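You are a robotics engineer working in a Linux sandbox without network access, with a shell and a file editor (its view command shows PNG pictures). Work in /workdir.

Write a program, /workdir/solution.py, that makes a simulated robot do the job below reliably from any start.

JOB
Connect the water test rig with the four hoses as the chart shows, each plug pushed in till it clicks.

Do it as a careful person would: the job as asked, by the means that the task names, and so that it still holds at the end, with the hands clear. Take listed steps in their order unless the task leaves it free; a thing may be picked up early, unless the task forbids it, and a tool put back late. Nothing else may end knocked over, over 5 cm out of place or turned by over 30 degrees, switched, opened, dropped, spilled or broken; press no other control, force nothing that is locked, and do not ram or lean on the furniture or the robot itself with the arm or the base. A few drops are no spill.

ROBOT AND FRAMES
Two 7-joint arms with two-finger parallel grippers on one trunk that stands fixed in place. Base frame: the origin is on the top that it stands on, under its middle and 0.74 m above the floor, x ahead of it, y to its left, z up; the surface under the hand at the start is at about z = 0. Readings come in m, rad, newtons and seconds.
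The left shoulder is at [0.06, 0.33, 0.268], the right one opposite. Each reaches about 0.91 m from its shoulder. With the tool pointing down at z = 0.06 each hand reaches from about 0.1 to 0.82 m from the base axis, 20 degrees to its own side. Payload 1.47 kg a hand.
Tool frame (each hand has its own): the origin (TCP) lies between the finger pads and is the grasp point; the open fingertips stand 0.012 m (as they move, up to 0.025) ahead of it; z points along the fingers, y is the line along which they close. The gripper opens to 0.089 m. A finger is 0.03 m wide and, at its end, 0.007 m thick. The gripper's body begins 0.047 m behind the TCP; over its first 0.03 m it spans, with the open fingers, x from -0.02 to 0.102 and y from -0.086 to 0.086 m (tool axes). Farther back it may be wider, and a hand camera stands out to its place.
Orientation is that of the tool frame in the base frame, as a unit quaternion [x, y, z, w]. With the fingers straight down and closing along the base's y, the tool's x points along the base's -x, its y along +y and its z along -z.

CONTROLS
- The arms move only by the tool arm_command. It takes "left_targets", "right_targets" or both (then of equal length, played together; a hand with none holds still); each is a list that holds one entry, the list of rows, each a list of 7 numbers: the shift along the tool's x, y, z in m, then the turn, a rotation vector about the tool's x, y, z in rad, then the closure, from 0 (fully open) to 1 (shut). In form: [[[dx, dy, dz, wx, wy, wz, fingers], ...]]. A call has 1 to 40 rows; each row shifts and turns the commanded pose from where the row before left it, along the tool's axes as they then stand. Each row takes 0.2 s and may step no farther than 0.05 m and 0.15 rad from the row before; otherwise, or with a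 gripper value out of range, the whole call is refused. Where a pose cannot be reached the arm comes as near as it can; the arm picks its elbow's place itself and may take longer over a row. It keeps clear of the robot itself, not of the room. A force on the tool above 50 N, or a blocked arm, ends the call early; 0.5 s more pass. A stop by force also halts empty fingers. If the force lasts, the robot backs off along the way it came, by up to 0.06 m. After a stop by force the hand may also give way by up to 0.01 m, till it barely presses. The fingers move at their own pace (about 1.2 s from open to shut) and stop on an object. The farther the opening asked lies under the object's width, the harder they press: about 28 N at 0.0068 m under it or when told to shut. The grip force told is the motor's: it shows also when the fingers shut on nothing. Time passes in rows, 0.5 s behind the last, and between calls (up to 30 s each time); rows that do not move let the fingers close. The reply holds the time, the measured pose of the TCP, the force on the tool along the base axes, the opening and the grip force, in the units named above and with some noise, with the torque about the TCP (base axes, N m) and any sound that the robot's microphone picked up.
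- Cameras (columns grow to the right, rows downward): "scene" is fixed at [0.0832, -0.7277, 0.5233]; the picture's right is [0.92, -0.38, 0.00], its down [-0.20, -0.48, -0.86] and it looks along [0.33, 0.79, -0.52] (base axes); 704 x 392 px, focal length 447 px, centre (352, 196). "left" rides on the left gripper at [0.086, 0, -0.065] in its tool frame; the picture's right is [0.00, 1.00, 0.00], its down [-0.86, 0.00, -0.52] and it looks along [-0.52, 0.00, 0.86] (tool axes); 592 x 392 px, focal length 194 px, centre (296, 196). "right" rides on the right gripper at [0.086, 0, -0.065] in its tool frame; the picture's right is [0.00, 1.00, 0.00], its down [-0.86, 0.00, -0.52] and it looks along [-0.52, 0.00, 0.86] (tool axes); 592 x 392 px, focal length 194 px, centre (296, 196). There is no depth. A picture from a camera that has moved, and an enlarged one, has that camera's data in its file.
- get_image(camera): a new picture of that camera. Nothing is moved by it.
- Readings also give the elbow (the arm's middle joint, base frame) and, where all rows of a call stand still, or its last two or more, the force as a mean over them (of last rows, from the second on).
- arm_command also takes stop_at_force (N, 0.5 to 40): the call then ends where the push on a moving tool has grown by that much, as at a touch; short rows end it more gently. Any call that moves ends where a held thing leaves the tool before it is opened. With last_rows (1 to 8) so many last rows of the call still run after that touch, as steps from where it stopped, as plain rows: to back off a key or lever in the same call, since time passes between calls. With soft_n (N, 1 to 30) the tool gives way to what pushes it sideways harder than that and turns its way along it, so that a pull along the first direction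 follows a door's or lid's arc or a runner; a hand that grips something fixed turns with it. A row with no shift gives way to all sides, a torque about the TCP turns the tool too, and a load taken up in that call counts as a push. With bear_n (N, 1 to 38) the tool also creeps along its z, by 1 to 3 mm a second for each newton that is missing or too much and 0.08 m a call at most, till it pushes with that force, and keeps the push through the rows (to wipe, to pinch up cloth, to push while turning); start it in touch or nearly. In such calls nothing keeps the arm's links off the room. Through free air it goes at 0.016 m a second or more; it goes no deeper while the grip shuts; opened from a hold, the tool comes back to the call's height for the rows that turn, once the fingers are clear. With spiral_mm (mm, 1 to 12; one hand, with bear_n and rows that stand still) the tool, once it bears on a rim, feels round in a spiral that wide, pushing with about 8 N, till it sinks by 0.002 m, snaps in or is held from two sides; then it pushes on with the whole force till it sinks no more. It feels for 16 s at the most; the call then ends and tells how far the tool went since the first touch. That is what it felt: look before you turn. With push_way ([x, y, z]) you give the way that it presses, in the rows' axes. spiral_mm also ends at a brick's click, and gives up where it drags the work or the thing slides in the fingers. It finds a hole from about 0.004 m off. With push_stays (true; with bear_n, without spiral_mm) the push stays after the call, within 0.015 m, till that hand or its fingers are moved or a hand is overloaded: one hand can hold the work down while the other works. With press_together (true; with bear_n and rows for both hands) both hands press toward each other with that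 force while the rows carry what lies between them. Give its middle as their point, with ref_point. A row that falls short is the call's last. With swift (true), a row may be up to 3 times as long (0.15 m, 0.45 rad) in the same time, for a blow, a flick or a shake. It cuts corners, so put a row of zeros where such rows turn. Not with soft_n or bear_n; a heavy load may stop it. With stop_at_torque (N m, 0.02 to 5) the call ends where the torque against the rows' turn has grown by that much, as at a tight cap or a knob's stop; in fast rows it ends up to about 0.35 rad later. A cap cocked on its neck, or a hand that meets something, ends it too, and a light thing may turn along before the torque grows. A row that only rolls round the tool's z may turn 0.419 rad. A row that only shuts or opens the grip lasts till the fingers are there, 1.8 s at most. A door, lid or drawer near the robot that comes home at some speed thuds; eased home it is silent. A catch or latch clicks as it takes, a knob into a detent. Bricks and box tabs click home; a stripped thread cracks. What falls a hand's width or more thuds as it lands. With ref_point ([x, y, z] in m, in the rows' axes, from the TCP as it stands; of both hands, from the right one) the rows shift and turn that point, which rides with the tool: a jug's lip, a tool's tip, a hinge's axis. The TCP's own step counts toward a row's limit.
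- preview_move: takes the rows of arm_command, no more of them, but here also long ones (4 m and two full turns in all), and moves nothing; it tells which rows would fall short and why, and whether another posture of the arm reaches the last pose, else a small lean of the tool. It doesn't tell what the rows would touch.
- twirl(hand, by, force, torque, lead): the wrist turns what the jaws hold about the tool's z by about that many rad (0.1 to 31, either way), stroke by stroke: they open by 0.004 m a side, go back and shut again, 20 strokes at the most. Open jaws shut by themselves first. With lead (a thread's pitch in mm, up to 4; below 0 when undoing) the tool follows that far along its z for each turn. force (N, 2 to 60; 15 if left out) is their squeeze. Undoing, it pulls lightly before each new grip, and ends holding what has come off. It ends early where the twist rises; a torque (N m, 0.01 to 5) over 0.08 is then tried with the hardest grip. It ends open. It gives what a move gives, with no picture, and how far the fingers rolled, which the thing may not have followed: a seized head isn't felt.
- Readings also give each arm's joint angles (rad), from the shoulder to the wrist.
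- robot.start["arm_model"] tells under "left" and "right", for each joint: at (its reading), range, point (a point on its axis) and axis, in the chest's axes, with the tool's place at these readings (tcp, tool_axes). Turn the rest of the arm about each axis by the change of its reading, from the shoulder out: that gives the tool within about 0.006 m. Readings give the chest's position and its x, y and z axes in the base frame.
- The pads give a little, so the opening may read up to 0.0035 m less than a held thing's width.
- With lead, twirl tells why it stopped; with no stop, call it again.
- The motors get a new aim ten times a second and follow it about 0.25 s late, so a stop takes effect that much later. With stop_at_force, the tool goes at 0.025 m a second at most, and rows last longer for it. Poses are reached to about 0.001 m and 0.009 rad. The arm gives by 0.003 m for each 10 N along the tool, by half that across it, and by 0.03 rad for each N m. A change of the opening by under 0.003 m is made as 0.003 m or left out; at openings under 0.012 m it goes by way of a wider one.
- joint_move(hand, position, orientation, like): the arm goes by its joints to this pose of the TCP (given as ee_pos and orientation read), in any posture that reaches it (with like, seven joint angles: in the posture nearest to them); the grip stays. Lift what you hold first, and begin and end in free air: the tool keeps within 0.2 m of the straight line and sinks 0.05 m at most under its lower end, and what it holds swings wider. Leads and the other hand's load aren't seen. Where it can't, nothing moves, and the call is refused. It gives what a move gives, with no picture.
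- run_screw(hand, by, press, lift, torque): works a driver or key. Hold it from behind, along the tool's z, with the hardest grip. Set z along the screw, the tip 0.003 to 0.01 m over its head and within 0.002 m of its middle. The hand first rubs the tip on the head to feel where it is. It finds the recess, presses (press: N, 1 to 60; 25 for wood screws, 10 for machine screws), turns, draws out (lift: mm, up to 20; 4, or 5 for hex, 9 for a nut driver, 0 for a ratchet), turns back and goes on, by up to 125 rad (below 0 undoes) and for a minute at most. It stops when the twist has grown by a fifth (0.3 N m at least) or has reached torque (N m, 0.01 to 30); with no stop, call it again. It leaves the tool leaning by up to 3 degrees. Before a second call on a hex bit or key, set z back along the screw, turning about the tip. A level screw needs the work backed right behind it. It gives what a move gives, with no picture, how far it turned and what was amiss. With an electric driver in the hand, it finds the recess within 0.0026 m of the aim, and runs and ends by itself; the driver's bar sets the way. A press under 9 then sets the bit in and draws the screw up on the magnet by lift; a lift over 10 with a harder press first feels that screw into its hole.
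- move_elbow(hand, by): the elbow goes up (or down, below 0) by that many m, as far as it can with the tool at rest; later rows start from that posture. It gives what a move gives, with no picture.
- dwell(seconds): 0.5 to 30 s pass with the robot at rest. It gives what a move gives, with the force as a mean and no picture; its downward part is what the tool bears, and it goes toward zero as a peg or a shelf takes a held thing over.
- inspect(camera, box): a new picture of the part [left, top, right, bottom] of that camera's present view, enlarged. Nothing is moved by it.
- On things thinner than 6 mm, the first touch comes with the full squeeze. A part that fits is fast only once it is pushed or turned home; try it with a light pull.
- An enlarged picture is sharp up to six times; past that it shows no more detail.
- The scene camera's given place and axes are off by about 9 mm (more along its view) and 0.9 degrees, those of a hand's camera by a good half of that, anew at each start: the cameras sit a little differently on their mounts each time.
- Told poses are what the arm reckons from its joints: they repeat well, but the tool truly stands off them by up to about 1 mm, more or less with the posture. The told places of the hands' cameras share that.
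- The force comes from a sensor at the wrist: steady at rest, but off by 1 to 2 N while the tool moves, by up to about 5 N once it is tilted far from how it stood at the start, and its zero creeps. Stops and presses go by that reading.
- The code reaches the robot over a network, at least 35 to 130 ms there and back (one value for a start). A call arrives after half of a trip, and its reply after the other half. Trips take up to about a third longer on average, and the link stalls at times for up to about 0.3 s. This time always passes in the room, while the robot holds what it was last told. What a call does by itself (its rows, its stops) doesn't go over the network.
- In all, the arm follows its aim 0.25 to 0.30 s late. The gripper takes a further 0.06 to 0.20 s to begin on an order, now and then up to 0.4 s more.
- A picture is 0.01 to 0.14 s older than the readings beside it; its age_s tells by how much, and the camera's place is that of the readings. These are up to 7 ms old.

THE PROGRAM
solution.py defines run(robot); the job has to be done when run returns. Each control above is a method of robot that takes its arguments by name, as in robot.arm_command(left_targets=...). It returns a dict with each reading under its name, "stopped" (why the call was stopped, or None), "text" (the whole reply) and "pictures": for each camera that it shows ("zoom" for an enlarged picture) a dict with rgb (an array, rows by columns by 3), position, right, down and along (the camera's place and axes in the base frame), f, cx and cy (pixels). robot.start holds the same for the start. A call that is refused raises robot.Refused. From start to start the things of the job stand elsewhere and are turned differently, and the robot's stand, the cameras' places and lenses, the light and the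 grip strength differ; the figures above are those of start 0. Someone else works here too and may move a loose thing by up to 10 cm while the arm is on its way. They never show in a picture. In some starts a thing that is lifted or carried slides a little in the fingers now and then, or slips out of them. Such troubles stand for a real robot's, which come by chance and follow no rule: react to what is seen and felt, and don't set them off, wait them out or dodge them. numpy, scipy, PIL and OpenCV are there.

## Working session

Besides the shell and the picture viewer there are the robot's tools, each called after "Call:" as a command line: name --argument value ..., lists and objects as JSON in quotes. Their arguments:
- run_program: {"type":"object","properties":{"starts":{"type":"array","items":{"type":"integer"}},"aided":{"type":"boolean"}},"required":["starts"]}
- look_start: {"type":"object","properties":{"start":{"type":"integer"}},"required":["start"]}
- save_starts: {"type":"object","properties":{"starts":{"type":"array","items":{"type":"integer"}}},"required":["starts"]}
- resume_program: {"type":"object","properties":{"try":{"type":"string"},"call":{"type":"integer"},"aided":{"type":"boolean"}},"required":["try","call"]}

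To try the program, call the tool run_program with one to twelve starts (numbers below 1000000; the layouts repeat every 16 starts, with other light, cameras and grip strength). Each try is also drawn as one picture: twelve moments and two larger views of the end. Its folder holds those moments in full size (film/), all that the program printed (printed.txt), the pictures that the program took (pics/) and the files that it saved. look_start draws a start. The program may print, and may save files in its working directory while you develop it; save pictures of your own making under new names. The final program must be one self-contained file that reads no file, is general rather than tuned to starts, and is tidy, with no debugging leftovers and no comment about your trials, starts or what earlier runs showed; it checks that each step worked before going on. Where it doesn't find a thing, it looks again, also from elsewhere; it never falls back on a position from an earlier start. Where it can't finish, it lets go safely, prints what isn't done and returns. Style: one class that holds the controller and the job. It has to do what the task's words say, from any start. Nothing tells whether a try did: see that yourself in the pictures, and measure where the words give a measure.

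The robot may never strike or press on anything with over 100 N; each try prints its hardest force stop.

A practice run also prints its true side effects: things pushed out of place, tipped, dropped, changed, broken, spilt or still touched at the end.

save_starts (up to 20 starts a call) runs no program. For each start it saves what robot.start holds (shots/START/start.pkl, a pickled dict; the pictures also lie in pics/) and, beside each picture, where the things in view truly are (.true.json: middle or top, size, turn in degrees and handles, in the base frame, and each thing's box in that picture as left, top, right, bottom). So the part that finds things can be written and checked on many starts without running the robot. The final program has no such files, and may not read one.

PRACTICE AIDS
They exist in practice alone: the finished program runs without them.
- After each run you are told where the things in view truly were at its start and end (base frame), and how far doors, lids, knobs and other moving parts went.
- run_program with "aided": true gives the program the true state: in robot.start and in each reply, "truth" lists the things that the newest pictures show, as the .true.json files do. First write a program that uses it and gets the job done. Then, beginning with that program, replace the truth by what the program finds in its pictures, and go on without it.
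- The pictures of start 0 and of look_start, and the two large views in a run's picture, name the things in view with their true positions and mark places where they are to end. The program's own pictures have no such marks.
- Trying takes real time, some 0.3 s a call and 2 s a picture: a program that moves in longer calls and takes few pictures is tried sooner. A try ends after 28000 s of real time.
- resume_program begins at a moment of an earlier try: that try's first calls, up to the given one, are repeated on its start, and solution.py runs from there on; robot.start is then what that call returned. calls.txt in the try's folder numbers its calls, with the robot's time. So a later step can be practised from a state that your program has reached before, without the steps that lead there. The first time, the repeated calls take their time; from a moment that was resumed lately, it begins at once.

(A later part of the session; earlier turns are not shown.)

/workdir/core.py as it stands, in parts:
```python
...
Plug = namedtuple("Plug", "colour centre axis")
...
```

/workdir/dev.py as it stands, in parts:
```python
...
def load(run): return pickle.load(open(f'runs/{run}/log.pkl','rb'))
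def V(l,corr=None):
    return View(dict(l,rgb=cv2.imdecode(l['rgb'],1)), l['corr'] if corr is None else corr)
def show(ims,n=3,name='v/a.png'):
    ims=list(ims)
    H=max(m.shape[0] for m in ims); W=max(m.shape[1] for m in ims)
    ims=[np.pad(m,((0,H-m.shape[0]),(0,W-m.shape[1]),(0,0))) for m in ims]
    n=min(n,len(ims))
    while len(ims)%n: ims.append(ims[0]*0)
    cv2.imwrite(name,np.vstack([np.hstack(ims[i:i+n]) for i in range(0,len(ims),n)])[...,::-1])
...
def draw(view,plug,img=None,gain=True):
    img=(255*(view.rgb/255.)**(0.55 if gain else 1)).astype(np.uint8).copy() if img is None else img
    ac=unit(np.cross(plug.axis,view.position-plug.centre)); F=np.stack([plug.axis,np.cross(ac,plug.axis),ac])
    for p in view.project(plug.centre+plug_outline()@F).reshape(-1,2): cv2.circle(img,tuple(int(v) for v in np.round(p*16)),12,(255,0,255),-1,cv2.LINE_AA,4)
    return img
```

```bash
cd /workdir && sed -n 420,819p core.py; cat t1.py tail.py tr.sh ex.py
```

```text
class Failed(Exception):
    """A step did not work."""


class HoseJob:
    def __init__(self, robot):
        self.robot = robot
        self.state = robot.start
        self.arms = {name: Arm(name, robot.start) for name in SIDE}
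        for arm in self.arms.values():
            arm.aim = self.pose(arm)
        self.chart = None
        self.sockets = None
        self.inward = X
        self.done = set()
        self.failures = Counter()
        self.top = self.fixed = None
        self.log = []; self.surveys = 0; self.truth = None  #D

    # ---- controller

    def reading(self, arm, name):
        return np.array(self.state[f"{arm.name}_{name}"], float)

    def pose(self, arm):
        return self.reading(arm, "ee_pos"), Rotation.from_quat(self.reading(arm, "orientation")).as_matrix()

    def move(self, arm, *poses, step=0.04, turn=0.14, rest=0, **options):
        """Goes straight from pose to pose, then rests for some rows. Returns why it was stopped, or None."""
        position, axes = arm.aim
        rows = []
        for goal, goal_axes in poses:
            shift, rotation = np.asarray(goal) - position, turn_between(axes, goal_axes)
            count = int(max(np.linalg.norm(shift) / step, np.linalg.norm(rotation) / turn)) + 1
            for _ in range(count):
                rows.append(np.r_[axes.T @ shift / count, rotation / count, arm.closure].tolist())
                axes = axes @ Rotation.from_rotvec(rotation / count).as_matrix()
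            position = position + shift
        rows += [[0.0] * 6 + [float(arm.closure)]] * rest
        arm.aim = position, axes
        for first in range(0, len(rows), 40):
            self.state = self.robot.arm_command(**{f"{arm.name}_targets": [rows[first:first + 40]]}, **options)
            self.trace(arm, f'move {len(rows)} {options}')  #D
            if self.state["stopped"] or "out of reach" in self.state["text"]:
                arm.aim = self.pose(arm)
                break
        return self.state["stopped"]

    def go(self, arm, *poses, **options):
        """A move that has to arrive."""
        stopped = self.move(arm, *poses, **options)
        if stopped or np.linalg.norm(self.pose(arm)[0] - poses[-1][0]) > 0.005:
            raise Failed(stopped or "the hand fell short")

    def swing(self, arm, position, axes, wrist=0.0):
        """Goes by the joints to a pose in free air, which leaves the elbow up."""
        like = arm.posture(position, axes, wrist)
        self.state = self.robot.joint_move(hand=arm.name, position=position.tolist(), like=like.tolist(),
                                           orientation=Rotation.from_matrix(axes).as_quat().tolist())
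        self.trace(arm, 'swing')  #D
        arm.aim = self.pose(arm)

    def open_to(self, arm, gap):
        arm.closure = float(np.clip(1 - gap / 0.0888, 0, 1))
        self.move(arm, rest=1)

    def park(self, arm):
        self.swing(arm, np.array([0.30, arm.side * 0.31, 0.26]), tool_axes(arm.side * 0.5, -0.5))

    def look(self, arm):
        reply = self.robot.get_image(camera=arm.name)
        picture = reply["pictures"][arm.name]
        self.truth = reply.get('truth')  #D
        self.keep(arm, picture)  #D
        return View(picture, arm.correction)

    def zoom(self, arm, view, pixel, times):
        """An enlarged picture round a pixel of the hand's present view."""
        whole = np.array(view.rgb.shape[1::-1])
        size = np.ceil(whole / times)
        corner = np.clip(np.round(pixel - size / 2), 0, whole - size)
        picture = self.robot.inspect(camera=arm.name, box=[int(v) for v in (*corner, *(corner + size))])["pictures"]["zoom"]
        self.keep(arm, picture)  #D
        return View(picture, arm.correction)

    def keep(self, arm, picture):  #D
        import inspect  #D
        self.log.append(dict(picture, rgb=cv2.imencode('.png', picture['rgb'], [16, 1])[1], hand=arm.name, pose=self.pose(arm), corr=arm.correction.copy(), tag=inspect.stack(0)[2].function, gap=self.reading(arm, 'finger_gap'), truth=self.truth))  #D
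        print('    pic', len(self.log) - 1, self.log[-1]['tag'], picture['f'])  #D

    def trace(self, arm, what):  #D
        s, h = self.state, arm.name  #D
        extra = [l for l in s['text'].split('\n') if not l.startswith(('clock', 'left_', 'right_', 'chest', 'left joints', 'right joints'))]  #D
        print('   ', s['clock'], h[0], what, s[h + '_ee_pos'], 'F', s[h + '_contact_force'], 'gap', s[h + '_finger_gap'], s[h + '_gripper_force'], 'J', np.round(s[h + '_joint angles'], 2), 'Ey', s[h + '_elbow'][1], extra or '')  #D

    # ---- the rig and its chart

    def read_chart(self, arm):
        for y in (0.0, 0.1, -0.1, 0.05):
            self.move(arm, (np.array([0.30, y, 0.33]), tool_axes(0, 0.55)), rest=1)
            view = self.look(arm)
            self.chart = chart_order(self.zoom(arm, view, view.centre, 1.5)) or chart_order(view)
            if self.chart:
                return
        raise Failed("the chart could not be read")

    def find_sockets(self, arm):
        found = []
        for y, z in ((0.08, 0.17), (-0.06, 0.17), (0.15, 0.19), (-0.13, 0.19), (0.0, 0.15)):
            self.move(arm, (np.array([0.26, y, z]), tool_axes(0, 0.45)), rest=1)
            view = self.look(arm)
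            row = view.project([0.37, y, SOCKET_HEIGHT])[1]
            for place in socket_row([self.zoom(arm, view, np.array([column, row]), 2.6) for column in (0, 296, 592)]):
                if all(np.linalg.norm(place - known) > 0.025 for known in found):
                    found.append(place)
            if len(found) == SOCKETS:
                self.sockets = np.array(sorted(found, key=lambda place: -place[1]))
                return
            if len(found) > SOCKETS:
                found = []
        raise Failed("the rig's eight sockets were not found")

    def calibrate(self, arm):
        """Finds how the hand's camera sits, and where this arm reckons the sockets to be, from several views."""
        front, middle = self.sockets[:, 0].mean(), np.clip(self.sockets[:, 1].mean(), -0.05, 0.05)
        arm.sockets, sights = self.sockets, []
        for number, (back, y, z, yaw, pitch, roll) in enumerate(CALIBRATION_POSES):
            pose = np.array([front - back, middle + arm.side * y, z]), tool_axes(arm.side * yaw, pitch, arm.side * roll)
            if number == 0:
                self.swing(arm, pose[0] + 0.04 * Z, pose[1])
            self.move(arm, pose, rest=2)
            view = self.look(arm)
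            pixels = view.project(arm.sockets)
            facing = unit(arm.sockets - view.position) @ self.inward
            for index in np.flatnonzero(view.inside(pixels) & (facing > 0.42)):
                close = self.zoom(arm, view, pixels[index], 5)
                pixel = socket_pixel(close, arm.sockets[index], self.inward, 0.028 if number < 2 else 0.012)
                if pixel is not None:
                    sights.append((close, index, pixel))
            arm.correction, arm.sockets, miss = fit_camera(sights, arm.correction, arm.sockets)
        if len(sights) < 12 or miss > 0.0006:
            raise Failed(f"the {arm.name} camera could not be calibrated")
        self.sockets = arm.sockets
        self.inward = unit(np.cross(self.sockets[0] - self.sockets[-1], Z))
        print(arm.name, 'sights', len(sights), 'miss mm %.2f' % (miss * 1000), 'corr', np.round(arm.correction * 1000, 1), np.bincount([s[1] for s in sights]), np.round(arm.sockets[[0, -1]][:, [0, 2]].T.ravel() * 1000, 1), np.round(arm.sockets[:, 1] * 1000, 1))  #D

    def cover(self, arm, corners, times):
        """Enlarged pictures that together show the area between some points."""
        view = self.look(arm)
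        whole = np.array(view.rgb.shape[1::-1])
        pixels = np.clip(view.project(corners), 0, whole)
        low, high = pixels.min(0), pixels.max(0)
        counts = np.maximum(np.ceil((high - low) * times / whole * 1.02), 1).astype(int)
        return [view] + [self.zoom(arm, view, low + (high - low) * (np.array(tile) + 0.5) / counts, times)
                         for tile in np.ndindex(*counts)]

    # ---- choosing the next plug

    def depth(self, points):
        """How far behind the rig's face points lie."""
        return (points - self.sockets.mean(0)) @ self.inward

    def survey(self):
        """Looks down on the table with both hands and returns the loose plugs."""
        front, views = self.sockets[:, 0].mean(), []
        for arm in self.arms.values():
            self.swing(arm, np.array([max(front - 0.05, 0.3), arm.side * 0.19, 0.36]), tool_axes(0, -0.54))
            self.open_to(arm, 1.0)
            views.append(self.cover(arm, [[0.02, 0.0, 0.0], [front + 0.01, arm.side * 0.44, 0.0]], 2.9))
        self.top = TopView(views, (-0.08, -0.6), int((front + 0.14) * 1000), 1200)
        points, depth = self.top.points, self.depth(self.top.points)
        beside = (points[..., 1] < self.sockets[0, 1] + 0.05) & (points[..., 1] > self.sockets[-1, 1] - 0.05)
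        self.fixed = np.select([beside & (depth > 0.02), beside & (depth > -0.001), beside & (depth > -0.007),
                                np.hypot(points[..., 0], points[..., 1]) < 0.06, self.top.boards],
                               [2 * BLOCK_HEIGHT, BLOCK_HEIGHT, 0.009, 0.3, 0.03], -0.01)
        for index in self.done:
            lane = np.abs((points - self.sockets[index]) @ np.cross(self.inward, Z)) < PLUG_RADIUS + 0.002
            self.fixed[lane & (depth > -0.045) & (depth < 0)] = SOCKET_HEIGHT + PLUG_RADIUS
        for mask in self.top.masks.values():
            mask &= (depth < -0.007) & (self.fixed < 0)
        cv2.imwrite('top%02d.jpg' % self.surveys, self.top.rgb[::-1, ::-1, ::-1]); self.surveys += 1  #D
        plugs = []
        for colour in HUES:
            seated = [self.sockets[index] - SEAT * self.inward for index in self.done if self.chart[index] == colour]
            if len(seated) < 2:
                plugs += [plug for plug in self.top.plugs(colour)
                          if all(np.linalg.norm((plug.centre - place)[:2]) > 0.025 for place in seated)][:2 - len(seated)]
        return plugs

    def grasp_cost(self, plug, slide):
        """How much is in the way of a grasp: infinite for fixed things, else by the hoses under the fingers."""
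        poses, parts = grasp_poses(plug, slide), hand_points(GAP)
        for (position, axes), margin in ((poses[0], 0.0 if slide else 0.002), (poses[-1], 0.002)):
            points = position + np.vstack(hand_points(GAP + 2 * margin)) @ axes.T
            if np.any(self.top.at(self.fixed, points) > points[:, 2]):
                return np.inf
        ends = poses[0][0] + parts[0] @ poses[0][1].T
        ends = ends[ends[:, 2] < 2 * HOSE_RADIUS]
        others = sum(mask for colour, mask in self.top.masks.items() if colour != plug.colour) > 0
        body = plug.centre + patch((-26, 9), (0, 6)) @ Rotation.from_euler("z", yaw_of(plug.axis)).as_matrix().T
        return (30 * self.top.at(others, ends).mean() + 40 * self.top.at(others, body).mean()
                + bool(slide) * 0.6 + 10 * abs(slide))

    def carry_poses(self, pose, socket):
        """From a grasp up, over to the front of a socket, and down to it."""
        ready = socket - (TIP + GRIP_BACK + 0.022) * self.inward + GRIP_DEPTH * Z, tool_axes(yaw_of(self.inward))
        return [above(pose), above(ready), ready]

    def approach_poses(self, arm, pose):
        """From the arm's station to above a pose, turning by way of the forward direction."""
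        position, axes = above(pose)
        half = (yaw_of(-axes[:, 0]) + yaw_of(-arm.station[1][:, 0])) / 2
        return [((arm.station[0] + position) / 2, tool_axes(half)), (position, axes)]

    def reaches(self, arm, wrist, poses):
        """Whether an arm can go from its station through some poses."""
        if any(np.linalg.norm((position - arm.shoulder)[:2]) < 0.152 or arm.side * position[1] < -0.18
               for position, _ in poses):
            return False
        return arm.manages(arm.posture(*arm.station, wrist), [arm.station] + self.approach_poses(arm, poses[0]) + poses)

    def choose(self, plugs):
        """The best next plug with its socket, grasp, arm and posture, and its cost."""
        options = []
        for plug in plugs:
            cost, slide = min((self.grasp_cost(plug, slide), slide) for slide in (0, 0.02, -0.02, 0.035, -0.035, 0.05, -0.05))
            free = [index for index in range(SOCKETS) if self.chart[index] == plug.colour and index not in self.done]
            twins = [other for other in plugs if other.colour == plug.colour and other is not plug]
            print('   cost', plug.colour, np.round(plug.centre[:2] * 1000), '%.2f' % cost, slide)  #D
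            nearest = max(self.depth(other.centre) for other in [plug] + twins)
            if twins:
                index = free[0] if plug.centre[1] > twins[0].centre[1] else free[1]
                order = -25 * nearest + 6 * abs(0.47 - abs(self.sockets[index, 1] - twins[0].centre[1]))
            else:
                index = min(free, key=lambda index: abs(self.sockets[index, 1] - plug.centre[1]))
                order = 0.0 if len(free) == 1 else 1 - 25 * nearest
            options.append((cost + order + 1.5 * self.failures[index], cost, plug, index, slide))
        for _, cost, plug, index, slide in sorted(options, key=lambda option: option[0]):
            poses = grasp_poses(plug, slide)
            poses += self.carry_poses(poses[-1], self.sockets[index])
            poses.append((poses[-1][0] + 0.04 * self.inward, poses[-1][1]))
            arms = sorted(self.arms.values(), key=lambda arm: -arm.side * (plug.centre[1] + self.sockets[index, 1]))
            for wrist in (0.0, 0.4, -2.35, -2.6, -2.1):
                for arm in arms:
                    if cost < 6 and self.reaches(arm, wrist, poses):
                        return Plan(plug, index, slide, arm, wrist)
        return None

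    # ---- handling a plug

    def step_in(self, arm, wrist):
        """Takes the other hand aside and this one to its station, in the posture that the work needs."""
        other = self.arms[OTHER[arm.name]]
        self.swing(other, np.array([0.3, other.side * 0.38, 0.36]), tool_axes(other.side * 0.6, -0.54))
        self.open_to(arm, GAP)
        self.swing(arm, *arm.station)
        if wrist:
            self.swing(arm, *arm.station, wrist)

    def step_out(self, arm):
        self.move(arm, above(arm.aim, 0.12))
        self.move(arm, *self.approach_poses(arm, arm.aim)[:1], arm.station)
        if abs(self.reading(arm, "joint angles")[4]) > 1:
            self.swing(arm, *arm.station)

    def close_up(self, arm, point, times):
        view = self.look(arm)
        return self.zoom(arm, view, view.project(point), times)

    def shows(self, view, plug):
        """Whether a plug's barrel is in a picture where it should be."""
        across = unit(np.cross(plug.axis, view.position - plug.centre))
        colours, _ = view.sample(plug.centre + patch((-8, 8), (0, 5.5))[None] @ np.array([plug.axis, across, Z]))
        print('    shows %.2f' % colour_masks(colours)[plug.colour].mean())  #D
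        return colour_masks(colours)[plug.colour].mean() > 0.6

    def pick(self, arm, plug, slide):
        self.go(arm, *self.approach_poses(arm, grasp_poses(plug, slide)[0]), rest=1)
        view, across = self.close_up(arm, plug.centre, 4), np.cross(Z, plug.axis)
        seen = fit_plug(view, plug, np.array([0.0025 * plug.axis, 0.002 * across, 0.002 * Z]), np.array([0.08 * across, 0.05 * Z]))
        self.log[-1].update(kind='table', guess=tuple(plug), fit=tuple(seen))  #D
        print('   table fit', seen.centre, np.round((seen.centre - plug.centre) * 1000, 1), 'yaw %.1f tilt %.1f score %.2f' % (np.degrees(wrap(yaw_of(seen.axis) - yaw_of(plug.axis))), np.degrees(seen.axis[2]), fit_plug.score))  #D
        if not self.shows(view, seen):
            raise Failed("the plug is not where it was")
        first, *rest = grasp_poses(seen, slide)
        self.go(arm, above(first), above(first, 0.05), step=0.015)
        self.move(arm, first, step=0.004, stop_at_force=6)
        if rest:
            self.move(arm, *rest, step=0.005, turn=0.06, stop_at_force=12)
        self.open_to(arm, 0.0)
        self.check_grip(arm)

    def check_grip(self, arm):
        if abs(self.reading(arm, "finger_gap") - 2 * PLUG_RADIUS) > 0.002:
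            raise Failed("the plug is not in the fingers")

    def held(self, arm, colour):
        """Where the held plug is, in the tool's frame."""
        position, axes = self.pose(arm)
        back, across, down = axes.T
        plug = Plug(colour, position - GRIP_BACK * back + GRIP_DEPTH * down, -back)
        view = self.close_up(arm, plug.centre, 4)
        seen = fit_plug(view, plug, np.array([0.003 * back, 0.001 * down, 0.0005 * across]), np.array([0.05 * down, 0.01 * across]))
        self.log[-1].update(kind='hand', guess=tuple(plug), fit=tuple(seen))  #D
        print('   hand fit', np.round((seen.centre - position) @ axes * 1000, 1), 'tilt %.1f score %.2f' % (np.degrees(seen.axis @ down), fit_plug.score), [(np.round((t['centre'] - position) @ axes * 1000, 1), t['tilt']) for t in self.truth or [] if t['name'] == colour + ' hose plug' and np.linalg.norm(t['centre'] - position) < 0.05])  #D
        return Plug(colour, (seen.centre - position) @ axes, seen.axis @ axes)

    def insert(self, arm, plug, index):
        self.held(arm, plug.colour)  #D
        lifted, over, ready = self.carry_poses(arm.aim, arm.sockets[index])
        self.go(arm, lifted, step=0.015)
        self.held(arm, plug.colour)  #D
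        self.go(arm, over, step=0.02, turn=0.1)
        self.check_grip(arm)
        self.held(arm, plug.colour)  #D
        self.go(arm, ready, step=0.012, rest=1)
        self.check_grip(arm)
        held = self.held(arm, plug.colour)
        view = self.close_up(arm, arm.sockets[index], 5)
        mouth = arm.sockets[index]
        pixel = socket_pixel(view, mouth, self.inward, 0.006)
        if pixel is not None:
            ray = view.ray(pixel)
            mouth = view.position + ray * ((mouth - view.position) @ self.inward) / (ray @ self.inward)
        print('   mouth', pixel is not None, np.round((mouth - arm.sockets[index]) * 1000, 1))  #D
        position, axes = self.pose(arm)
        eye = (view.position - position) @ axes
        tip = held.centre + TIP * held.axis
        tip = eye + (tip - eye) * (GRIP_DEPTH - eye[2]) / (tip - eye)[2]
        axes = ready[1]

        def with_tip_at(depth):
            return mouth + depth * self.inward - axes @ tip, axes

        def tip_depth():
            return (self.pose(arm)[0] - with_tip_at(0)[0]) @ self.inward

        self.go(arm, with_tip_at(-0.004), step=0.006)
        self.move(arm, with_tip_at(0.006), step=0.001, stop_at_force=10)
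        print('   depth %.1f' % (tip_depth() * 1000))  #D
        if tip_depth() < 0.003:
            self.close_up(arm, mouth, 4)  #D
            self.move(arm, with_tip_at(-0.02))
            raise Failed("the pin missed the socket")
        for extra in (0.002, 0.005, 0.008):
            stopped = self.move(arm, with_tip_at(TIP - SEAT + extra), step=0.001, stop_at_force=28)
            print('   depth %.1f' % (tip_depth() * 1000))  #D
            if "snap" in self.state["text"]:
                break
            if stopped:
                break
        if "snap" not in self.state["text"]:
            self.close_up(arm, mouth, 4)  #D
            self.move(arm, with_tip_at(-0.02), step=0.004, stop_at_force=10)
            raise Failed("the plug did not click")
        self.done.add(index)
        self.move(arm, (arm.aim[0] + 0.0002 * (self.reading(arm, "contact_force") @ self.inward) * self.inward, axes))
        self.open_to(arm, 0.028)

    def let_go(self, arm):
        """Lays down what the hand may hold, and opens it."""
        position, axes = arm.aim
        if 0.002 < self.reading(arm, "finger_gap") and arm.closure == 1 and position[2] > 0.04:
            place = position - max(self.depth(position) + 0.12, 0) * self.inward
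            self.move(arm, (place, axes), step=0.015)
            self.move(arm, above((place, axes), 0.03), step=0.005, stop_at_force=5)
        self.open_to(arm, 0.028)

    def connect(self, plan):
        self.step_in(plan.arm, plan.wrist)
        try:
            self.pick(plan.arm, plan.plug, plan.slide)
            self.insert(plan.arm, plan.plug, plan.socket)
        except Failed as failure:
            print('FAIL', failure)  #D
            self.failures[plan.socket] += 1
            self.let_go(plan.arm)
        self.step_out(plan.arm)

    def study_rig(self):
        left, right = self.arms.values()
        self.park(left)
        self.park(right)
        self.read_chart(right)
        self.find_sockets(right)
        for arm in (right, left):
            self.calibrate(arm)
            self.swing(arm, arm.aim[0] + 0.07 * Z, tool_axes(0, -0.3))
            self.park(arm)

    def connect_all(self):
        for _ in range(14):
            plugs = self.survey()
            if len(self.done) == SOCKETS:
                return
            plan = self.choose(plugs)
            if plan is None:
                raise Failed("no plug can be taken")
            print('PLAN', plan.plug.colour, np.round(plan.plug.centre[:2] * 1000), round(np.degrees(yaw_of(plan.plug.axis))), 'socket', plan.socket, 'slide', plan.slide, plan.arm.name, plan.wrist)  #D
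            self.connect(plan)
def test(job,robot):
    try:
        job.study_rig()
        job.connect_all()
    except Failed as e:
        print('END',e)
    print('DONE',sorted(job.done))

def restore(job,path):
    import pickle
    d=pickle.load(open(path,'rb'))
    job.chart,job.sockets,job.inward=d['chart'],d['sockets'],d['inward']
    for n,a in job.arms.items(): a.correction,a.sockets=d['arms'][n]; a.closure=1-job.reading(a,'finger_gap')/0.0888 if job.reading(a,'gripper_force')<5 else 1.0; a.closure=float(np.clip(a.closure,0,1))
def run(robot):
    import pickle,sys,traceback
    np.set_printoptions(precision=4,suppress=True,linewidth=170)
    if 'arm_model' not in robot.start:
        robot.start['arm_model']=pickle.load(open('/workdir/shots/0/start.pkl','rb'))['arm_model']
    job=HoseJob(robot)
    out=sys.stdout; sys.stdout=open('trace.txt','w')
    try:
        test(job,robot)
    finally:
        sys.stdout.close(); sys.stdout=out
        pickle.dump(job.log,open('log.pkl','wb'))
        pickle.dump(dict(chart=job.chart,sockets=job.sockets,inward=job.inward,arms={n:(a.correction,a.sockets) for n,a in job.arms.items()}),open('job.pkl','wb'))
#!/bin/bash
# short trace
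for r in "$@"; do echo "== $r"; grep -v -e '^    [0-9]' -e '    pic' -e '   cost' -e '   plug' -e 'shows' -e 'hand fit' $r/trace.txt | cut -c1-${W:-150}; done
import sys,re
run,k=sys.argv[1],int(sys.argv[2]); a,b=(int(v) for v in sys.argv[3:5]) if len(sys.argv)>3 else (0,40)
part=open(f'runs/{run}/trace.txt').read().split('PLAN')[k].split('\n')
out=[]
for l in part:
    if l.startswith(('    pic','   plug','   cost','    shows')): continue
    l=re.sub(r"J \[.*?\] Ey [-0-9.]+","",l); l=re.sub(r"\(\w+ hand\): the force on the tool changed.*?got","",l); l=l.replace("'stop_at_force': ","").replace(', ',' ').replace('0.0','.0').replace(' 0.',' .').replace('[0.','[.')
    out.append(l.strip()[:230])
print('\n'.join(out[a:b]))
```

```bash
cd /workdir && cat dev.py c2.py f2.py; ls runs runs/014*; nproc
```

```text
import pickle, numpy as np, cv2
from core import *
np.set_printoptions(precision=4,suppress=True,linewidth=170)
def load(run): return pickle.load(open(f'runs/{run}/log.pkl','rb'))
def V(l,corr=None):
    return View(dict(l,rgb=cv2.imdecode(l['rgb'],1)), l['corr'] if corr is None else corr)
def show(ims,n=3,name='v/a.png'):
    ims=list(ims)
    H=max(m.shape[0] for m in ims); W=max(m.shape[1] for m in ims)
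    ims=[np.pad(m,((0,H-m.shape[0]),(0,W-m.shape[1]),(0,0))) for m in ims]
    n=min(n,len(ims))
    while len(ims)%n: ims.append(ims[0]*0)
    cv2.imwrite(name,np.vstack([np.hstack(ims[i:i+n]) for i in range(0,len(ims),n)])[...,::-1])
def tops(n,step=0.001):
    L=load(f'009_start{n}'); i=[k for k,l in enumerate(L) if l['tag']=='cover'][0]
    out=[]
    for h in ('left','right'):
        vs=[V(l) for l in L[i:] if l['hand']==h]
        out.append(mosaic(vs,grid(np.array([0.40,0.45,0.0075]),-step*X,-step*Y,int(.36/step),int(.9/step)))[0])
    w=out[0].shape[1]//2
    return np.hstack([out[0][:,:w],out[1][:,w:]]),L[i]['truth']+L[-1]['truth']
def draw(view,plug,img=None,gain=True):
    img=(255*(view.rgb/255.)**(0.55 if gain else 1)).astype(np.uint8).copy() if img is None else img
    ac=unit(np.cross(plug.axis,view.position-plug.centre)); F=np.stack([plug.axis,np.cross(ac,plug.axis),ac])
    for p in view.project(plug.centre+plug_outline()@F).reshape(-1,2): cv2.circle(img,tuple(int(v) for v in np.round(p*16)),12,(255,0,255),-1,cv2.LINE_AA,4)
    return img
from dev import *
import sys
for run in ('014_start0','014_start7'):
  L=load(run); d=pickle.load(open(f'runs/{run}/job.pkl','rb'))
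  for h in SIDE:
    corr,S=d['arms'][h]
    for mode in (0,1):
        lever=None; sights=[]
        def W(l,c):
            global lever
            v=V(l,c)
            if lever is None: lever=(v.told_position-l['pose'][0])@v.told_axes
            if mode: v.told_position=l['pose'][0]+v.told_axes@lever; v.correct(c)
            return v
        for l in L:
            if l['hand']==h and l['tag']=='calibrate' and l['f']>500:
                v=W(l,corr); i=np.argmin(np.linalg.norm(v.project(S)-[296,196],axis=1)); px=socket_pixel(v,S[i],X,0.008)
                if px is not None: sights.append((v,i,px))
        c,s,m=fit_camera(sights,corr,S)
        print(run,h,mode,'miss %.2f'%(m*1000),np.round(s[[0,-1]][:,[0,2]].T.ravel()*1000,1),np.round(s[:,1]*1000,1))
        E=[]
        for l in L:
            if l['hand']==h and l.get('kind')=='hand':
                v0=V(l); v=W(l,c); f=Plug(*l['fit']); cen=v.position+v.axes@((f.centre-v0.position)@v0.axes)
                t=min((t['centre'] for t in l['truth'] if 'plug' in t['name']),key=lambda t:np.linalg.norm(t-cen))
                e=(cen-t)@l['pose'][1]*1000; E.append([(e[2]-e[0])/1.414,e[1],(e[0]+e[2])/1.414,((t-l['pose'][0])@l['pose'][1])[1]*1000])
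        print('      hand err (along ray, lateral, across ray, true y)',np.round(np.median(E,0),2),np.round(np.std(E,0),2))
from dev import *
import core
H=[]
for run in ('014_start0','014_start7'):
    L=load(run); H+=[(run,l) for l in L if l.get('kind')=='hand' and l['gap']>.013]
for lum in (0.3,0.6,1.2):
    core.LUM=lum; E={}
    for run,l in H:
        v=V(l); p,R=l['pose']; back,ac,down=R.T
        f=fit_plug(v,Plug(*l['guess']),np.array([.003*back,.0015*down,.0007*ac]),np.array([.05*down,.01*ac]))
        t=min((t for t in l['truth'] if 'plug' in t['name']),key=lambda t:np.linalg.norm(t['centre']-f.centre))
        e=((f.centre-v.told_position)@R+[.086,0,-.065]-(t['centre']-p)@R)*1000; tilt=np.degrees(f.axis@down)
        E.setdefault((run,l['hand']),[]).append([(e[2]-e[0])/1.414,e[1],(e[0]+e[2])/1.414,tilt-(90-t['tilt'])*np.sign((90-t['tilt'])*tilt+1e-9),p[2]])
    print(lum,*[np.round(np.median(e,0)[:4],1) for e in E.values()])
    A=np.vstack([np.array(e)-np.median(e,0)*[1,1,1,1,0] for e in E.values()])
    for m in (A[:,4]<.04,(A[:,4]>.04)&(A[:,4]<.07),A[:,4]>.07): print('   ',m.sum(),np.round(A[m,:4].std(0),2),np.round(abs(A[m,:4]).max(0),1))
runs:
002_start7
003_start0
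004_start3
005_start15
005_start8
006_start0
006_start8
007_start0
008_start0
009_start1
009_start10
009_start12
009_start13
009_start2
009_start4
009_start7
010_start10
011_start10
012_start10
013_start10
014_start0
014_start7

runs/014_start0:
calls.txt
film
film.png
job.pkl
log.pkl
pics
printed.txt
solution.py
top00.jpg
top01.jpg
top02.jpg
top03.jpg
top04.jpg
top05.jpg
top06.jpg
top07.jpg
top08.jpg
top09.jpg
top10.jpg
top11.jpg
top12.jpg
top13.jpg
trace.txt

runs/014_start7:
calls.txt
film
film.png
job.pkl
log.pkl
pics
printed.txt
solution.py
top00.jpg
top01.jpg
top02.jpg
top03.jpg
top04.jpg
top05.jpg
top06.jpg
top07.jpg
top08.jpg
top09.jpg
top10.jpg
top11.jpg
top12.jpg
top13.jpg
trace.txt
2
```

View /workdir/runs/014_start0/film.png

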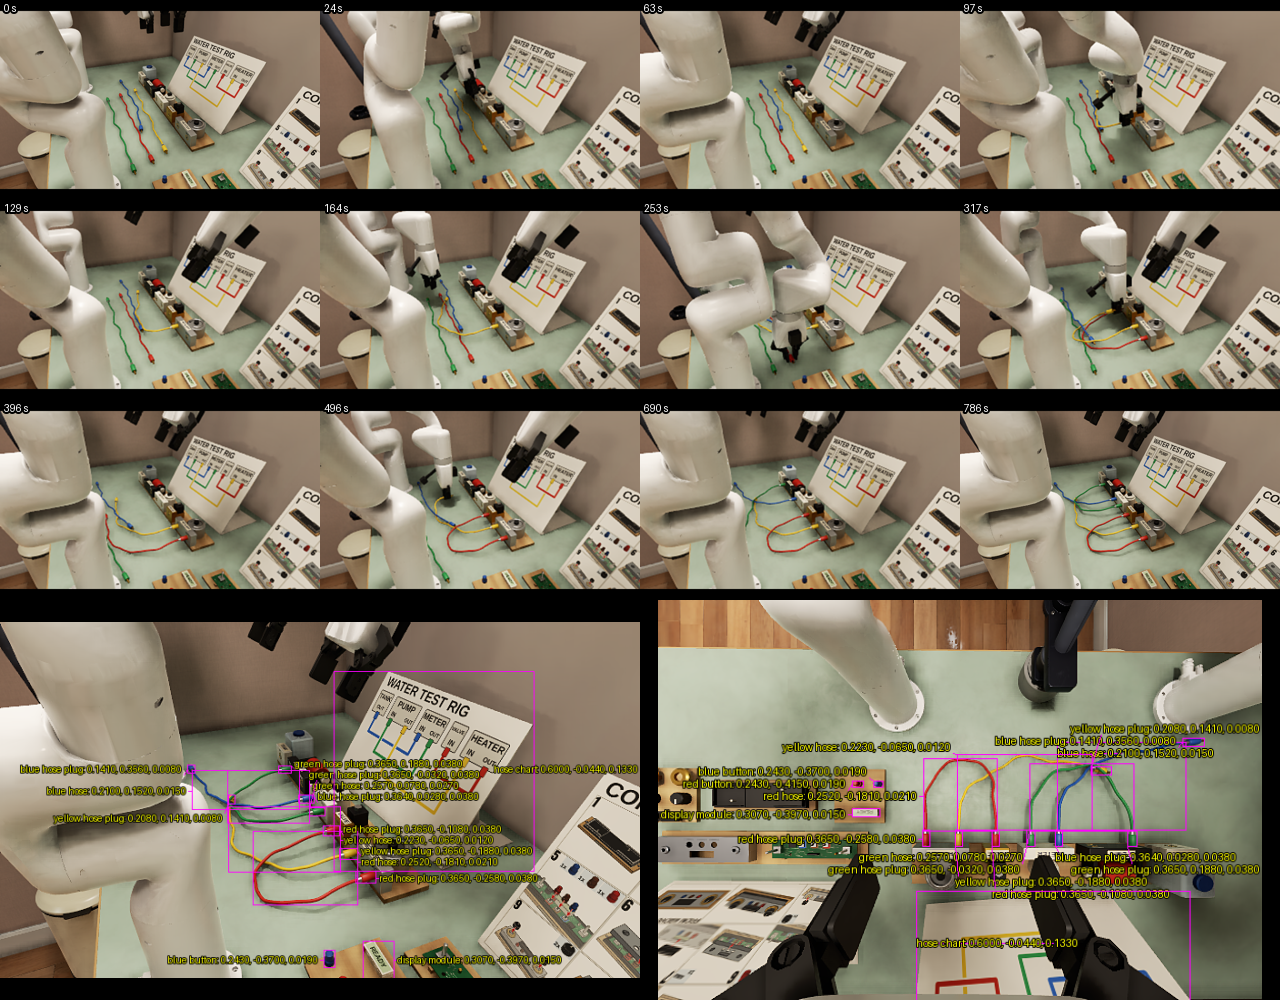

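```bash
cd /workdir && ./tr.sh runs/014_start0 | head -80; python3 -c "
import cv2,numpy as np
ims=[cv2.resize(cv2.imread(f'runs/014_start0/top{i:02d}.jpg'),None,fx=.6,fy=.6,interpolation=cv2.INTER_AREA) for i in (0,2,4,6,8,13)]
cv2.imwrite('v/a.png',np.vstack([np.hstack(ims[i:i+2]) for i in (0,2,4)]))"
```

```text
== runs/014_start0
votes [294, 5, 2]
right sights 29 miss mm 0.06 corr [  2.8  -6.6  -4.5   4.9   3.9 -10.4] [2 1 3 5 5 5 4 4] [377.  376.1  37.7  39.2] [ 272.3  187.8  101.    26.7  -33.
left sights 27 miss mm 0.08 corr [ -0.4   1.3   1.7  -0.6 -11.3   0.4] [4 4 5 5 4 3 1 1] [377.2 374.9  37.2  37.5] [ 271.   186.9  100.8   26.8  -33.1
PLAN yellow [ 296. -253.] -95 socket 6 slide 0 right 0.0
   table fit [ 0.2956 -0.2548  0.0052] [-0.1 -1.4 -2.3] yaw 1.1 tilt -1.0 score 0.81
   mouth False [0. 0. 0.]
   depth 3.7
   depth 7.9
   depth 12.8
PLAN yellow [331. 173.] 71 socket 2 slide 0.02 left 0.0
   table fit [0.332  0.1734 0.0057] [ 1.2  0.4 -1.8] yaw 0.3 tilt -1.9 score 0.72
   mouth True [-0.  -0.3 -0.2]
   depth 0.4
FAIL the pin missed the socket
PLAN blue [281. 335.] 90 socket 0 slide 0 left 0.0
   table fit [0.2817 0.3361 0.005 ] [ 0.7  1.1 -2.5] yaw 1.3 tilt -1.1 score 0.67
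   mouth True [-0.  -0.1 -0.3]
   depth -3.0
FAIL the pin missed the socket
PLAN red [ 238. -275.] -91 socket 7 slide 0 right -2.35
   table fit [ 0.2377 -0.2761  0.0053] [-0.6 -1.5 -2.2] yaw 0.9 tilt -0.8 score 0.88
   mouth False [0. 0. 0.]
   depth 3.2
   depth 9.4
PLAN red [233. 113.] 85 socket 5 slide 0 left 0.0
   table fit [0.2329 0.1155 0.005 ] [ 0.3  2.2 -2.5] yaw 0.6 tilt 2.0 score 0.69
   mouth False [0. 0. 0.]
   depth -4.0
FAIL the pin missed the socket
PLAN yellow [153.  14.] 66 socket 2 slide -0.02 left 0.0
   table fit [0.1545 0.0141 0.0081] [1.2 0.5 0.6] yaw 2.2 tilt -7.0 score 0.73
   mouth True [-0.  -0.2 -0.1]
   depth 0.5
FAIL the pin missed the socket
PLAN red [142.  17.] 79 socket 5 slide -0.02 left 0.0
   table fit [0.1424 0.0187 0.0053] [ 0.5  1.6 -2.2] yaw 2.4 tilt -1.9 score 0.76
   mouth True [-0.  -0.6  0.1]
   depth 3.4
   depth 7.3
   depth 8.3
   depth 12.0
PLAN yellow [213. 139.] 73 socket 2 slide 0 left 0.0
   table fit [0.2135 0.1395 0.0069] [ 0.7  0.8 -0.6] yaw 1.6 tilt -2.5 score 0.61
   mouth True [-0.  -0.3 -0.3]
   depth -1.5
FAIL the pin missed the socket
PLAN yellow [195. 144.] 83 socket 2 slide 0 left 0.0
   table fit [0.1949 0.145  0.0055] [ 0.2  1.1 -2. ] yaw 1.0 tilt -2.0 score 0.60
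   mouth True [-0.  -0.2 -0.3]
   depth 0.7
FAIL the pin missed the socket
PLAN blue [218. -85.] -73 socket 3 slide 0.02 right 0.0
   table fit [ 0.2189 -0.0867  0.008 ] [ 0.5 -1.5  0.5] yaw 0.6 tilt -3.3 score 0.77
   mouth False [0. 0. 0.]
   depth 4.1
   depth 7.5
   depth 8.7
   depth 11.5
PLAN green [136. 133.] 79 socket 1 slide 0 left 0.0
   table fit [0.1369 0.1344 0.0053] [ 0.7  1.7 -2.2] yaw 1.0 tilt -1.5 score 0.63
   mouth True [-0.  -0.4 -0.1]
   depth 4.0
   depth 8.3
   depth 12.9
PLAN green [ 108. -127.] -106 socket 4 slide 0 right 0.0
   table fit [ 0.1076 -0.1293  0.0045] [-0.7 -2.3 -3. ] yaw 1.9 tilt -0.5 score 0.82
   mouth False [0. 0. 0.]
   depth 1.1
FAIL the pin missed the socket
PLAN green [211. -89.] -63 socket 4 slide 0.02 right 0.0
   table fit [ 0.2125 -0.0927  0.0059] [ 1.  -3.2 -1.6] yaw -0.3 tilt -3.2 score 0.84
   mouth False [0. 0. 0.]
   depth 3.1
   depth 7.2
   depth 8.5
   depth 12.1
END no plug can be taken
DONE [1, 3, 4, 5, 6, 7]
```

View /workdir/v/a.png

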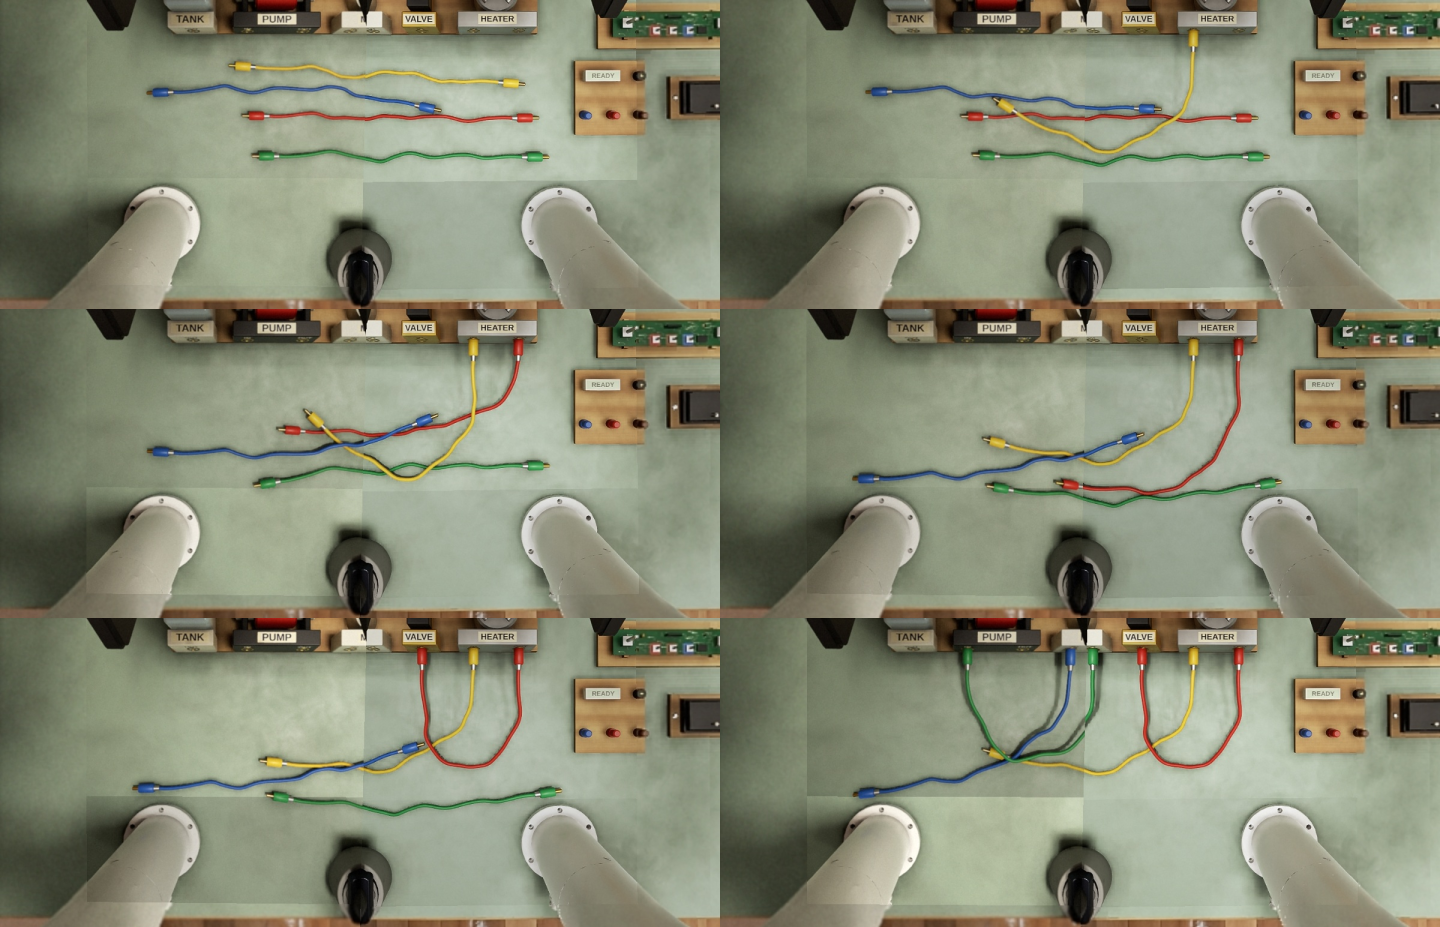

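```bash
cd /workdir && python3 ex.py 014_start0 2 0 40; python3 - <<'E'
from dev import *
L=load('014_start0')
H=[l for l in L if l.get('kind')=='hand']
ims=[]
for l in H[3:24:4]:
    v=V(l); ims.append(draw(v,Plug(*l['fit'])))
show(ims,3,'v/b.png')
E
```

```text
yellow [331. 173.] 71 socket 2 slide .02 left .0
129.3 r swing [.3001 -0.3804 .3599] F [-1.4 -0.5 -0.1] gap .0888 .1
131.1 l move 1 {} [.3264 .1899 .3602] F [.1 .2 -0.6] gap .0213 .2
133.1 l swing [.19 .1105 .12] F [-0.2 .0 .1] gap .0213 .0
135.3 l move 8 {} [.3038 .1728 .0896] F [-0.2 .7 .4] gap .0213 .2
table fit [.332  .1734 .0057] [ 1.2  .4 -1.8] yaw .3 tilt -1.9 score .72
137.1 l move 4 {} [.3174 .169 .0502] F [-0.4 .4 .2] gap .0213 .1
138.9 l move 6 {6} [.3228 .1665 .0295] F [.0 .6 .4] gap .0213 .2
141.9 l move 12 {12} [.3104 .1717 .0258] F [-0.1 .6 -0.1] gap .0213 .1
143.3 l move 1 {} [.3105 .1717 .0257] F [.1 .4 .1] gap .0143 28.4
hand fit [-5.5 -1.2 19.4] tilt .0 score .48 [(array([-5.8 -0.7 18.7]) 90)]
145.2 l move 5 {} [.3106 .1711 .09] F [-0.1 .0 -0.3] gap .0143 27.7
hand fit [-9.1 -1.8 22.3] tilt -0.7 score .56 [(array([-6.3 -0.4 18. ]) 90)]
148.7 l move 13 {} [.3235 .1 .0893] F [-0.4 .1 -0.4] gap .0143 28.0
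hand fit [-10.3  -1.1  21.7] tilt -3.6 score .63 [(array([-6.6  .  18.3]) 90)]
150.5 l move 4 {} [.3231 .1011 .0559] F [-0.3 .2 -0.5] gap .0143 28.0
hand fit [-10.3  -1.3  21.9] tilt -0.3 score .59 [(array([-6.  -0.1 18.9]) 90)]
mouth True [-0.  -0.3 -0.2]
152.4 l move 4 {} [.3447 .1023 .0551] F [-0.2 .2 -0.3] gap .0143 28.2
154.9 l move 10 {10} [.3484 .1018 .0556] F [-0.4 .0 .5] gap .0143 28.0  ["stopped in row 10 "]
depth .4
155.8 l move 1 {} [.3276 .102 .055] F [-0.3 .1 -0.3] gap .0143 28.2
FAIL the pin missed the socket
157.4 l move 5 {} [.2562 .1023 .0549] F [-0.2 .2 -0.1] gap .0143 27.4
159.5 l move 6 {5} [.2565 .1023 .0315] F [-0.1 -0.5 1.2] gap .0143 27.9  ["stopped in row 6 "]
160.5 l move 1 {} [.2568 .102 .0306] F [.4 -0.2 1.8] gap .0281 .0
161.8 l move 3 {} [.2557 .1029 .1193] F [-0.2 .3 .2] gap .0284 .1  ['heard: thud']
163.7 l move 6 {} [.1904 .1093 .1189] F [-0.3 .2 -0.1] gap .0284 .0
165.7 l swing [.3255 .1894 .3604] F [-0.3 .2 -0.5] gap .0284 .0
167.5 l move 1 {} [.3256 .1897 .3602] F [.1 .1 -0.7] gap .0888 .0
169.7 r swing [.3259 -0.1897 .3601] F [-1.0 -0.2 -1.3] gap .0888 .0
170.4 r move 1 {} [.3261 -0.19 .3601] F [-0.9 -0.2 -1.2] gap .0888 .0
```

View /workdir/v/b.png

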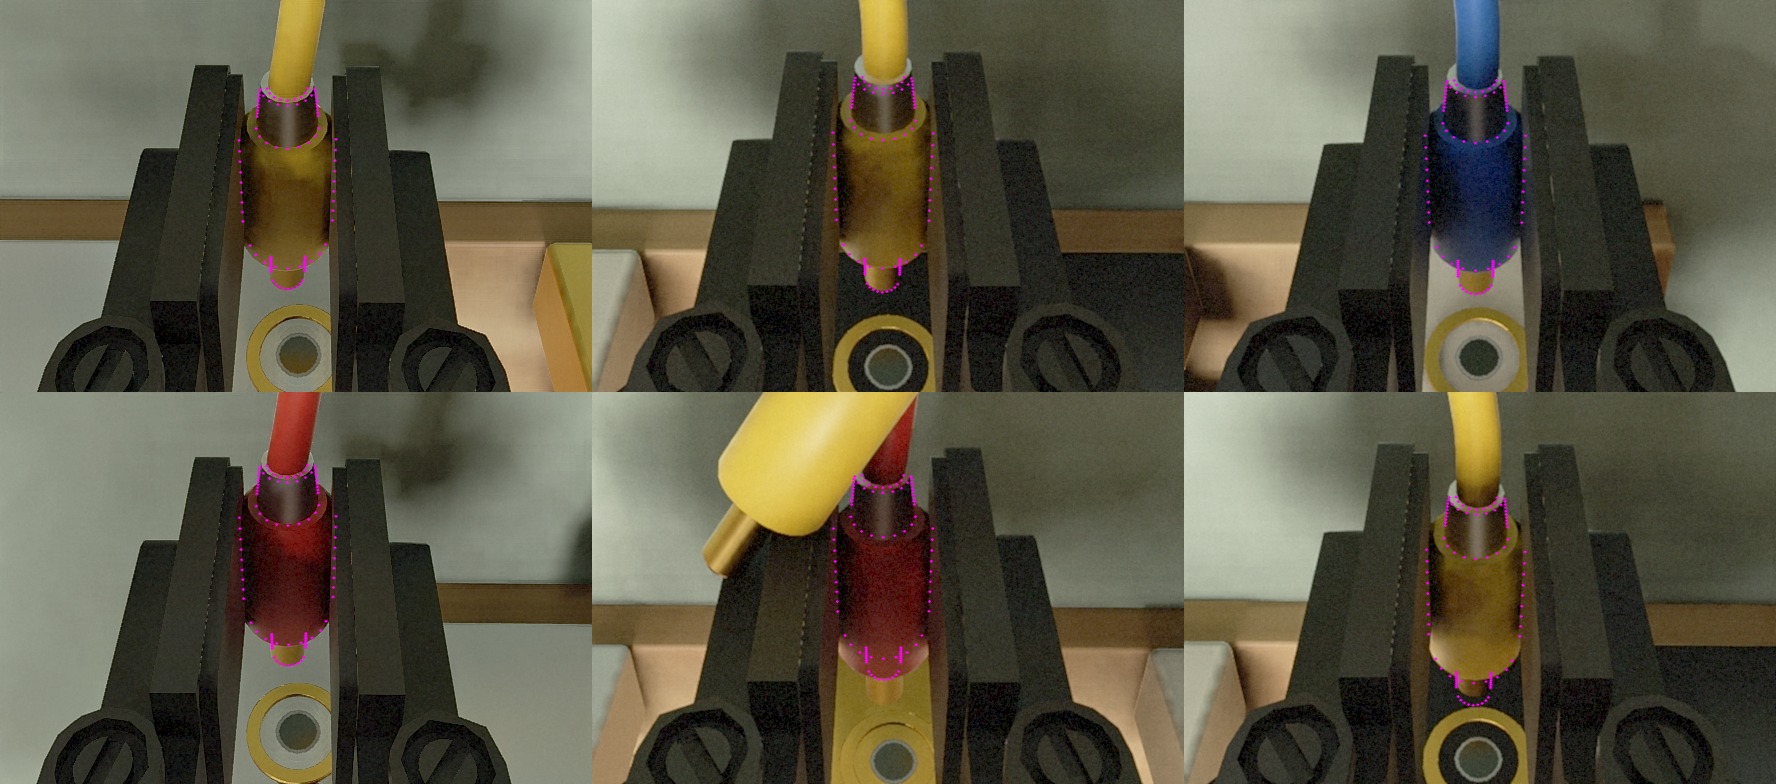

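```bash
cd /workdir && python3 - <<'E'
import json,glob,numpy as np
for n in range(16):
    T={}
    for f in glob.glob(f'shots/{n}/pics/*.true.json'):
        d=json.load(open(f))
        for t in (d if isinstance(d,list) else d.get('things',d)):
            if 'plug' in t['name']: T[(t['name'][0],tuple(t['centre']))]=t
    by={}
    for (c,p) in T: by.setdefault(c,[]).append(p)
    print(n,' | '.join(c+' '+' '.join('%d,%d'%(p[0]*1000,p[1]*1000) for p in sorted(ps,key=lambda p:-p[1])) for c,ps in sorted(by.items(),key=lambda e:-np.mean([p[0] for p in e[1]]))))
E
python3 - <<'E'
import pickle,numpy as np
np.set_printoptions(precision=4,suppress=True)
from scipy.spatial.transform import Rotation as R
for n in (0,1,2,7):
    s=pickle.load(open(f'/workdir/shots/{n}/start.pkl','rb'))
    for h in ('left','right'):
        p=s['pictures'][h]; A=R.from_quat(s[h+'_orientation']).as_matrix(); C=np.array([p['right'],p['down'],p['along']]).T
        print(n,h,(np.array(p['position'])-s[h+'_ee_pos'])@A,(A.T@C)[:,2],p['f'],p['cx'],p['cy'],p['rgb'].shape,[k for k in p])
print(s[h+'_orientation'],p['right'],p['position'])
E
```

```text
0 y 323,197 295,-251 | b 279,334 255,-113 | r 241,175 238,-275 | g 174,158 173,-291
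1 y 350,200 333,-249 | b 295,157 249,-290 | r 239,236 243,-213 | g 198,-235
2 y 343,304 352,-145 | b 264,146 326,-299 | g 133,162 252,-271 | r 217,224 162,-219
3 y 348,199 323,-249 | g 286,287 278,-158 | b 268,126 242,-322 | r 171,215 214,-232
4 y 356,135 277,-307 | b 295,169 323,-276 | r 270,206 180,-232 | g 212,187 189,-261
5 b 286,145 320,-303 | y 330,230 239,-208 | r 240,191 180,-254 | g 189,208 123,-237
6 y 321,235 309,-214 | r 317,380 232,-61 | b 289,145 257,-303 | g 195,-145
7 r 358,182 341,-259 | y 340,290 302,-157 | b 277,244 288,-205 | g 176,186 221,-261
8 y 261,389 285,-60 | b 221,233 210,-216 | g 266,180 97,-226 | r 208,389 103,-47
9 y 308,295 347,-152 | b 273,176 344,-268 | g 176,277 253,-158 | r 255,253 159,-184
10 y 283,228 289,-221 | b 240,251 237,-198 | r 208,306 203,-143 | g 158,255 98,-190
11 y 328,210 337,-239 | b 278,135 325,-312 | r 217,128 196,-320 | g 176,176 132,-271
12 y 351,231 306,-216 | b 283,117 345,-320 | r 249,147 306,-298 | g 161,108 257,-331
13 y 357,189 337,-258 | r 287,349 350,-96 | b 268,186 281,-263 | g 204,-246
14 y 324,243 350,-206 | b 259,269 290,-179 | r 163,114 269,-322 | g 206,221
15 y 319,281 341,-167 | b 277,216 296,-233 | r 167,207 243,-236 | g 159,77 240,-364
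0 left [ 0.0854 -0.0005 -0.0638] [-0.5156 -0.0005  0.8568] 194.2 296.0 196.0 (392, 592, 3) ['position', 'right', 'down', 'along', 'f', 'cx', 'cy', 'age_s', 'rgb']
0 right [ 0.0856 -0.0012 -0.0652] [-0.5165 -0.0013  0.8563] 194.2 296.0 196.0 (392, 592, 3) ['position', 'right', 'down', 'along', 'f', 'cx', 'cy', 'age_s', 'rgb']
1 left [ 0.0863 -0.001  -0.0636] [-0.5179 -0.0001  0.8555] 194.2 296.0 196.0 (392, 592, 3) ['position', 'right', 'down', 'along', 'f', 'cx', 'cy', 'age_s', 'rgb']
1 right [ 0.0872 -0.0007 -0.0654] [-0.5171 -0.0004  0.856 ] 194.2 296.0 196.0 (392, 592, 3) ['position', 'right', 'down', 'along', 'f', 'cx', 'cy', 'age_s', 'rgb']
2 left [ 0.0856  0.0009 -0.0637] [-0.517  -0.0023  0.856 ] 194.2 296.0 196.0 (392, 592, 3) ['position', 'right', 'down', 'along', 'f', 'cx', 'cy', 'age_s', 'rgb']
2 right [ 0.085   0.0004 -0.0652] [-0.5181 -0.0016  0.8553] 194.2 296.0 196.0 (392, 592, 3) ['position', 'right', 'down', 'along', 'f', 'cx', 'cy', 'age_s', 'rgb']
7 left [ 0.0859 -0.0012 -0.0637] [-0.5177  0.0006  0.8556] 194.2 296.0 196.0 (392, 592, 3) ['position', 'right', 'down', 'along', 'f', 'cx', 'cy', 'age_s', 'rgb']
7 right [ 0.0869 -0.0012 -0.0654] [-0.5173  0.0005  0.8558] 194.2 296.0 196.0 (392, 592, 3) ['position', 'right', 'down', 'along', 'f', 'cx', 'cy', 'age_s', 'rgb']
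[0.001, 1.0, 0.001, 0.0] [-0.0011  1.      0.0008] [ 0.267  -0.1698  0.4241]
```

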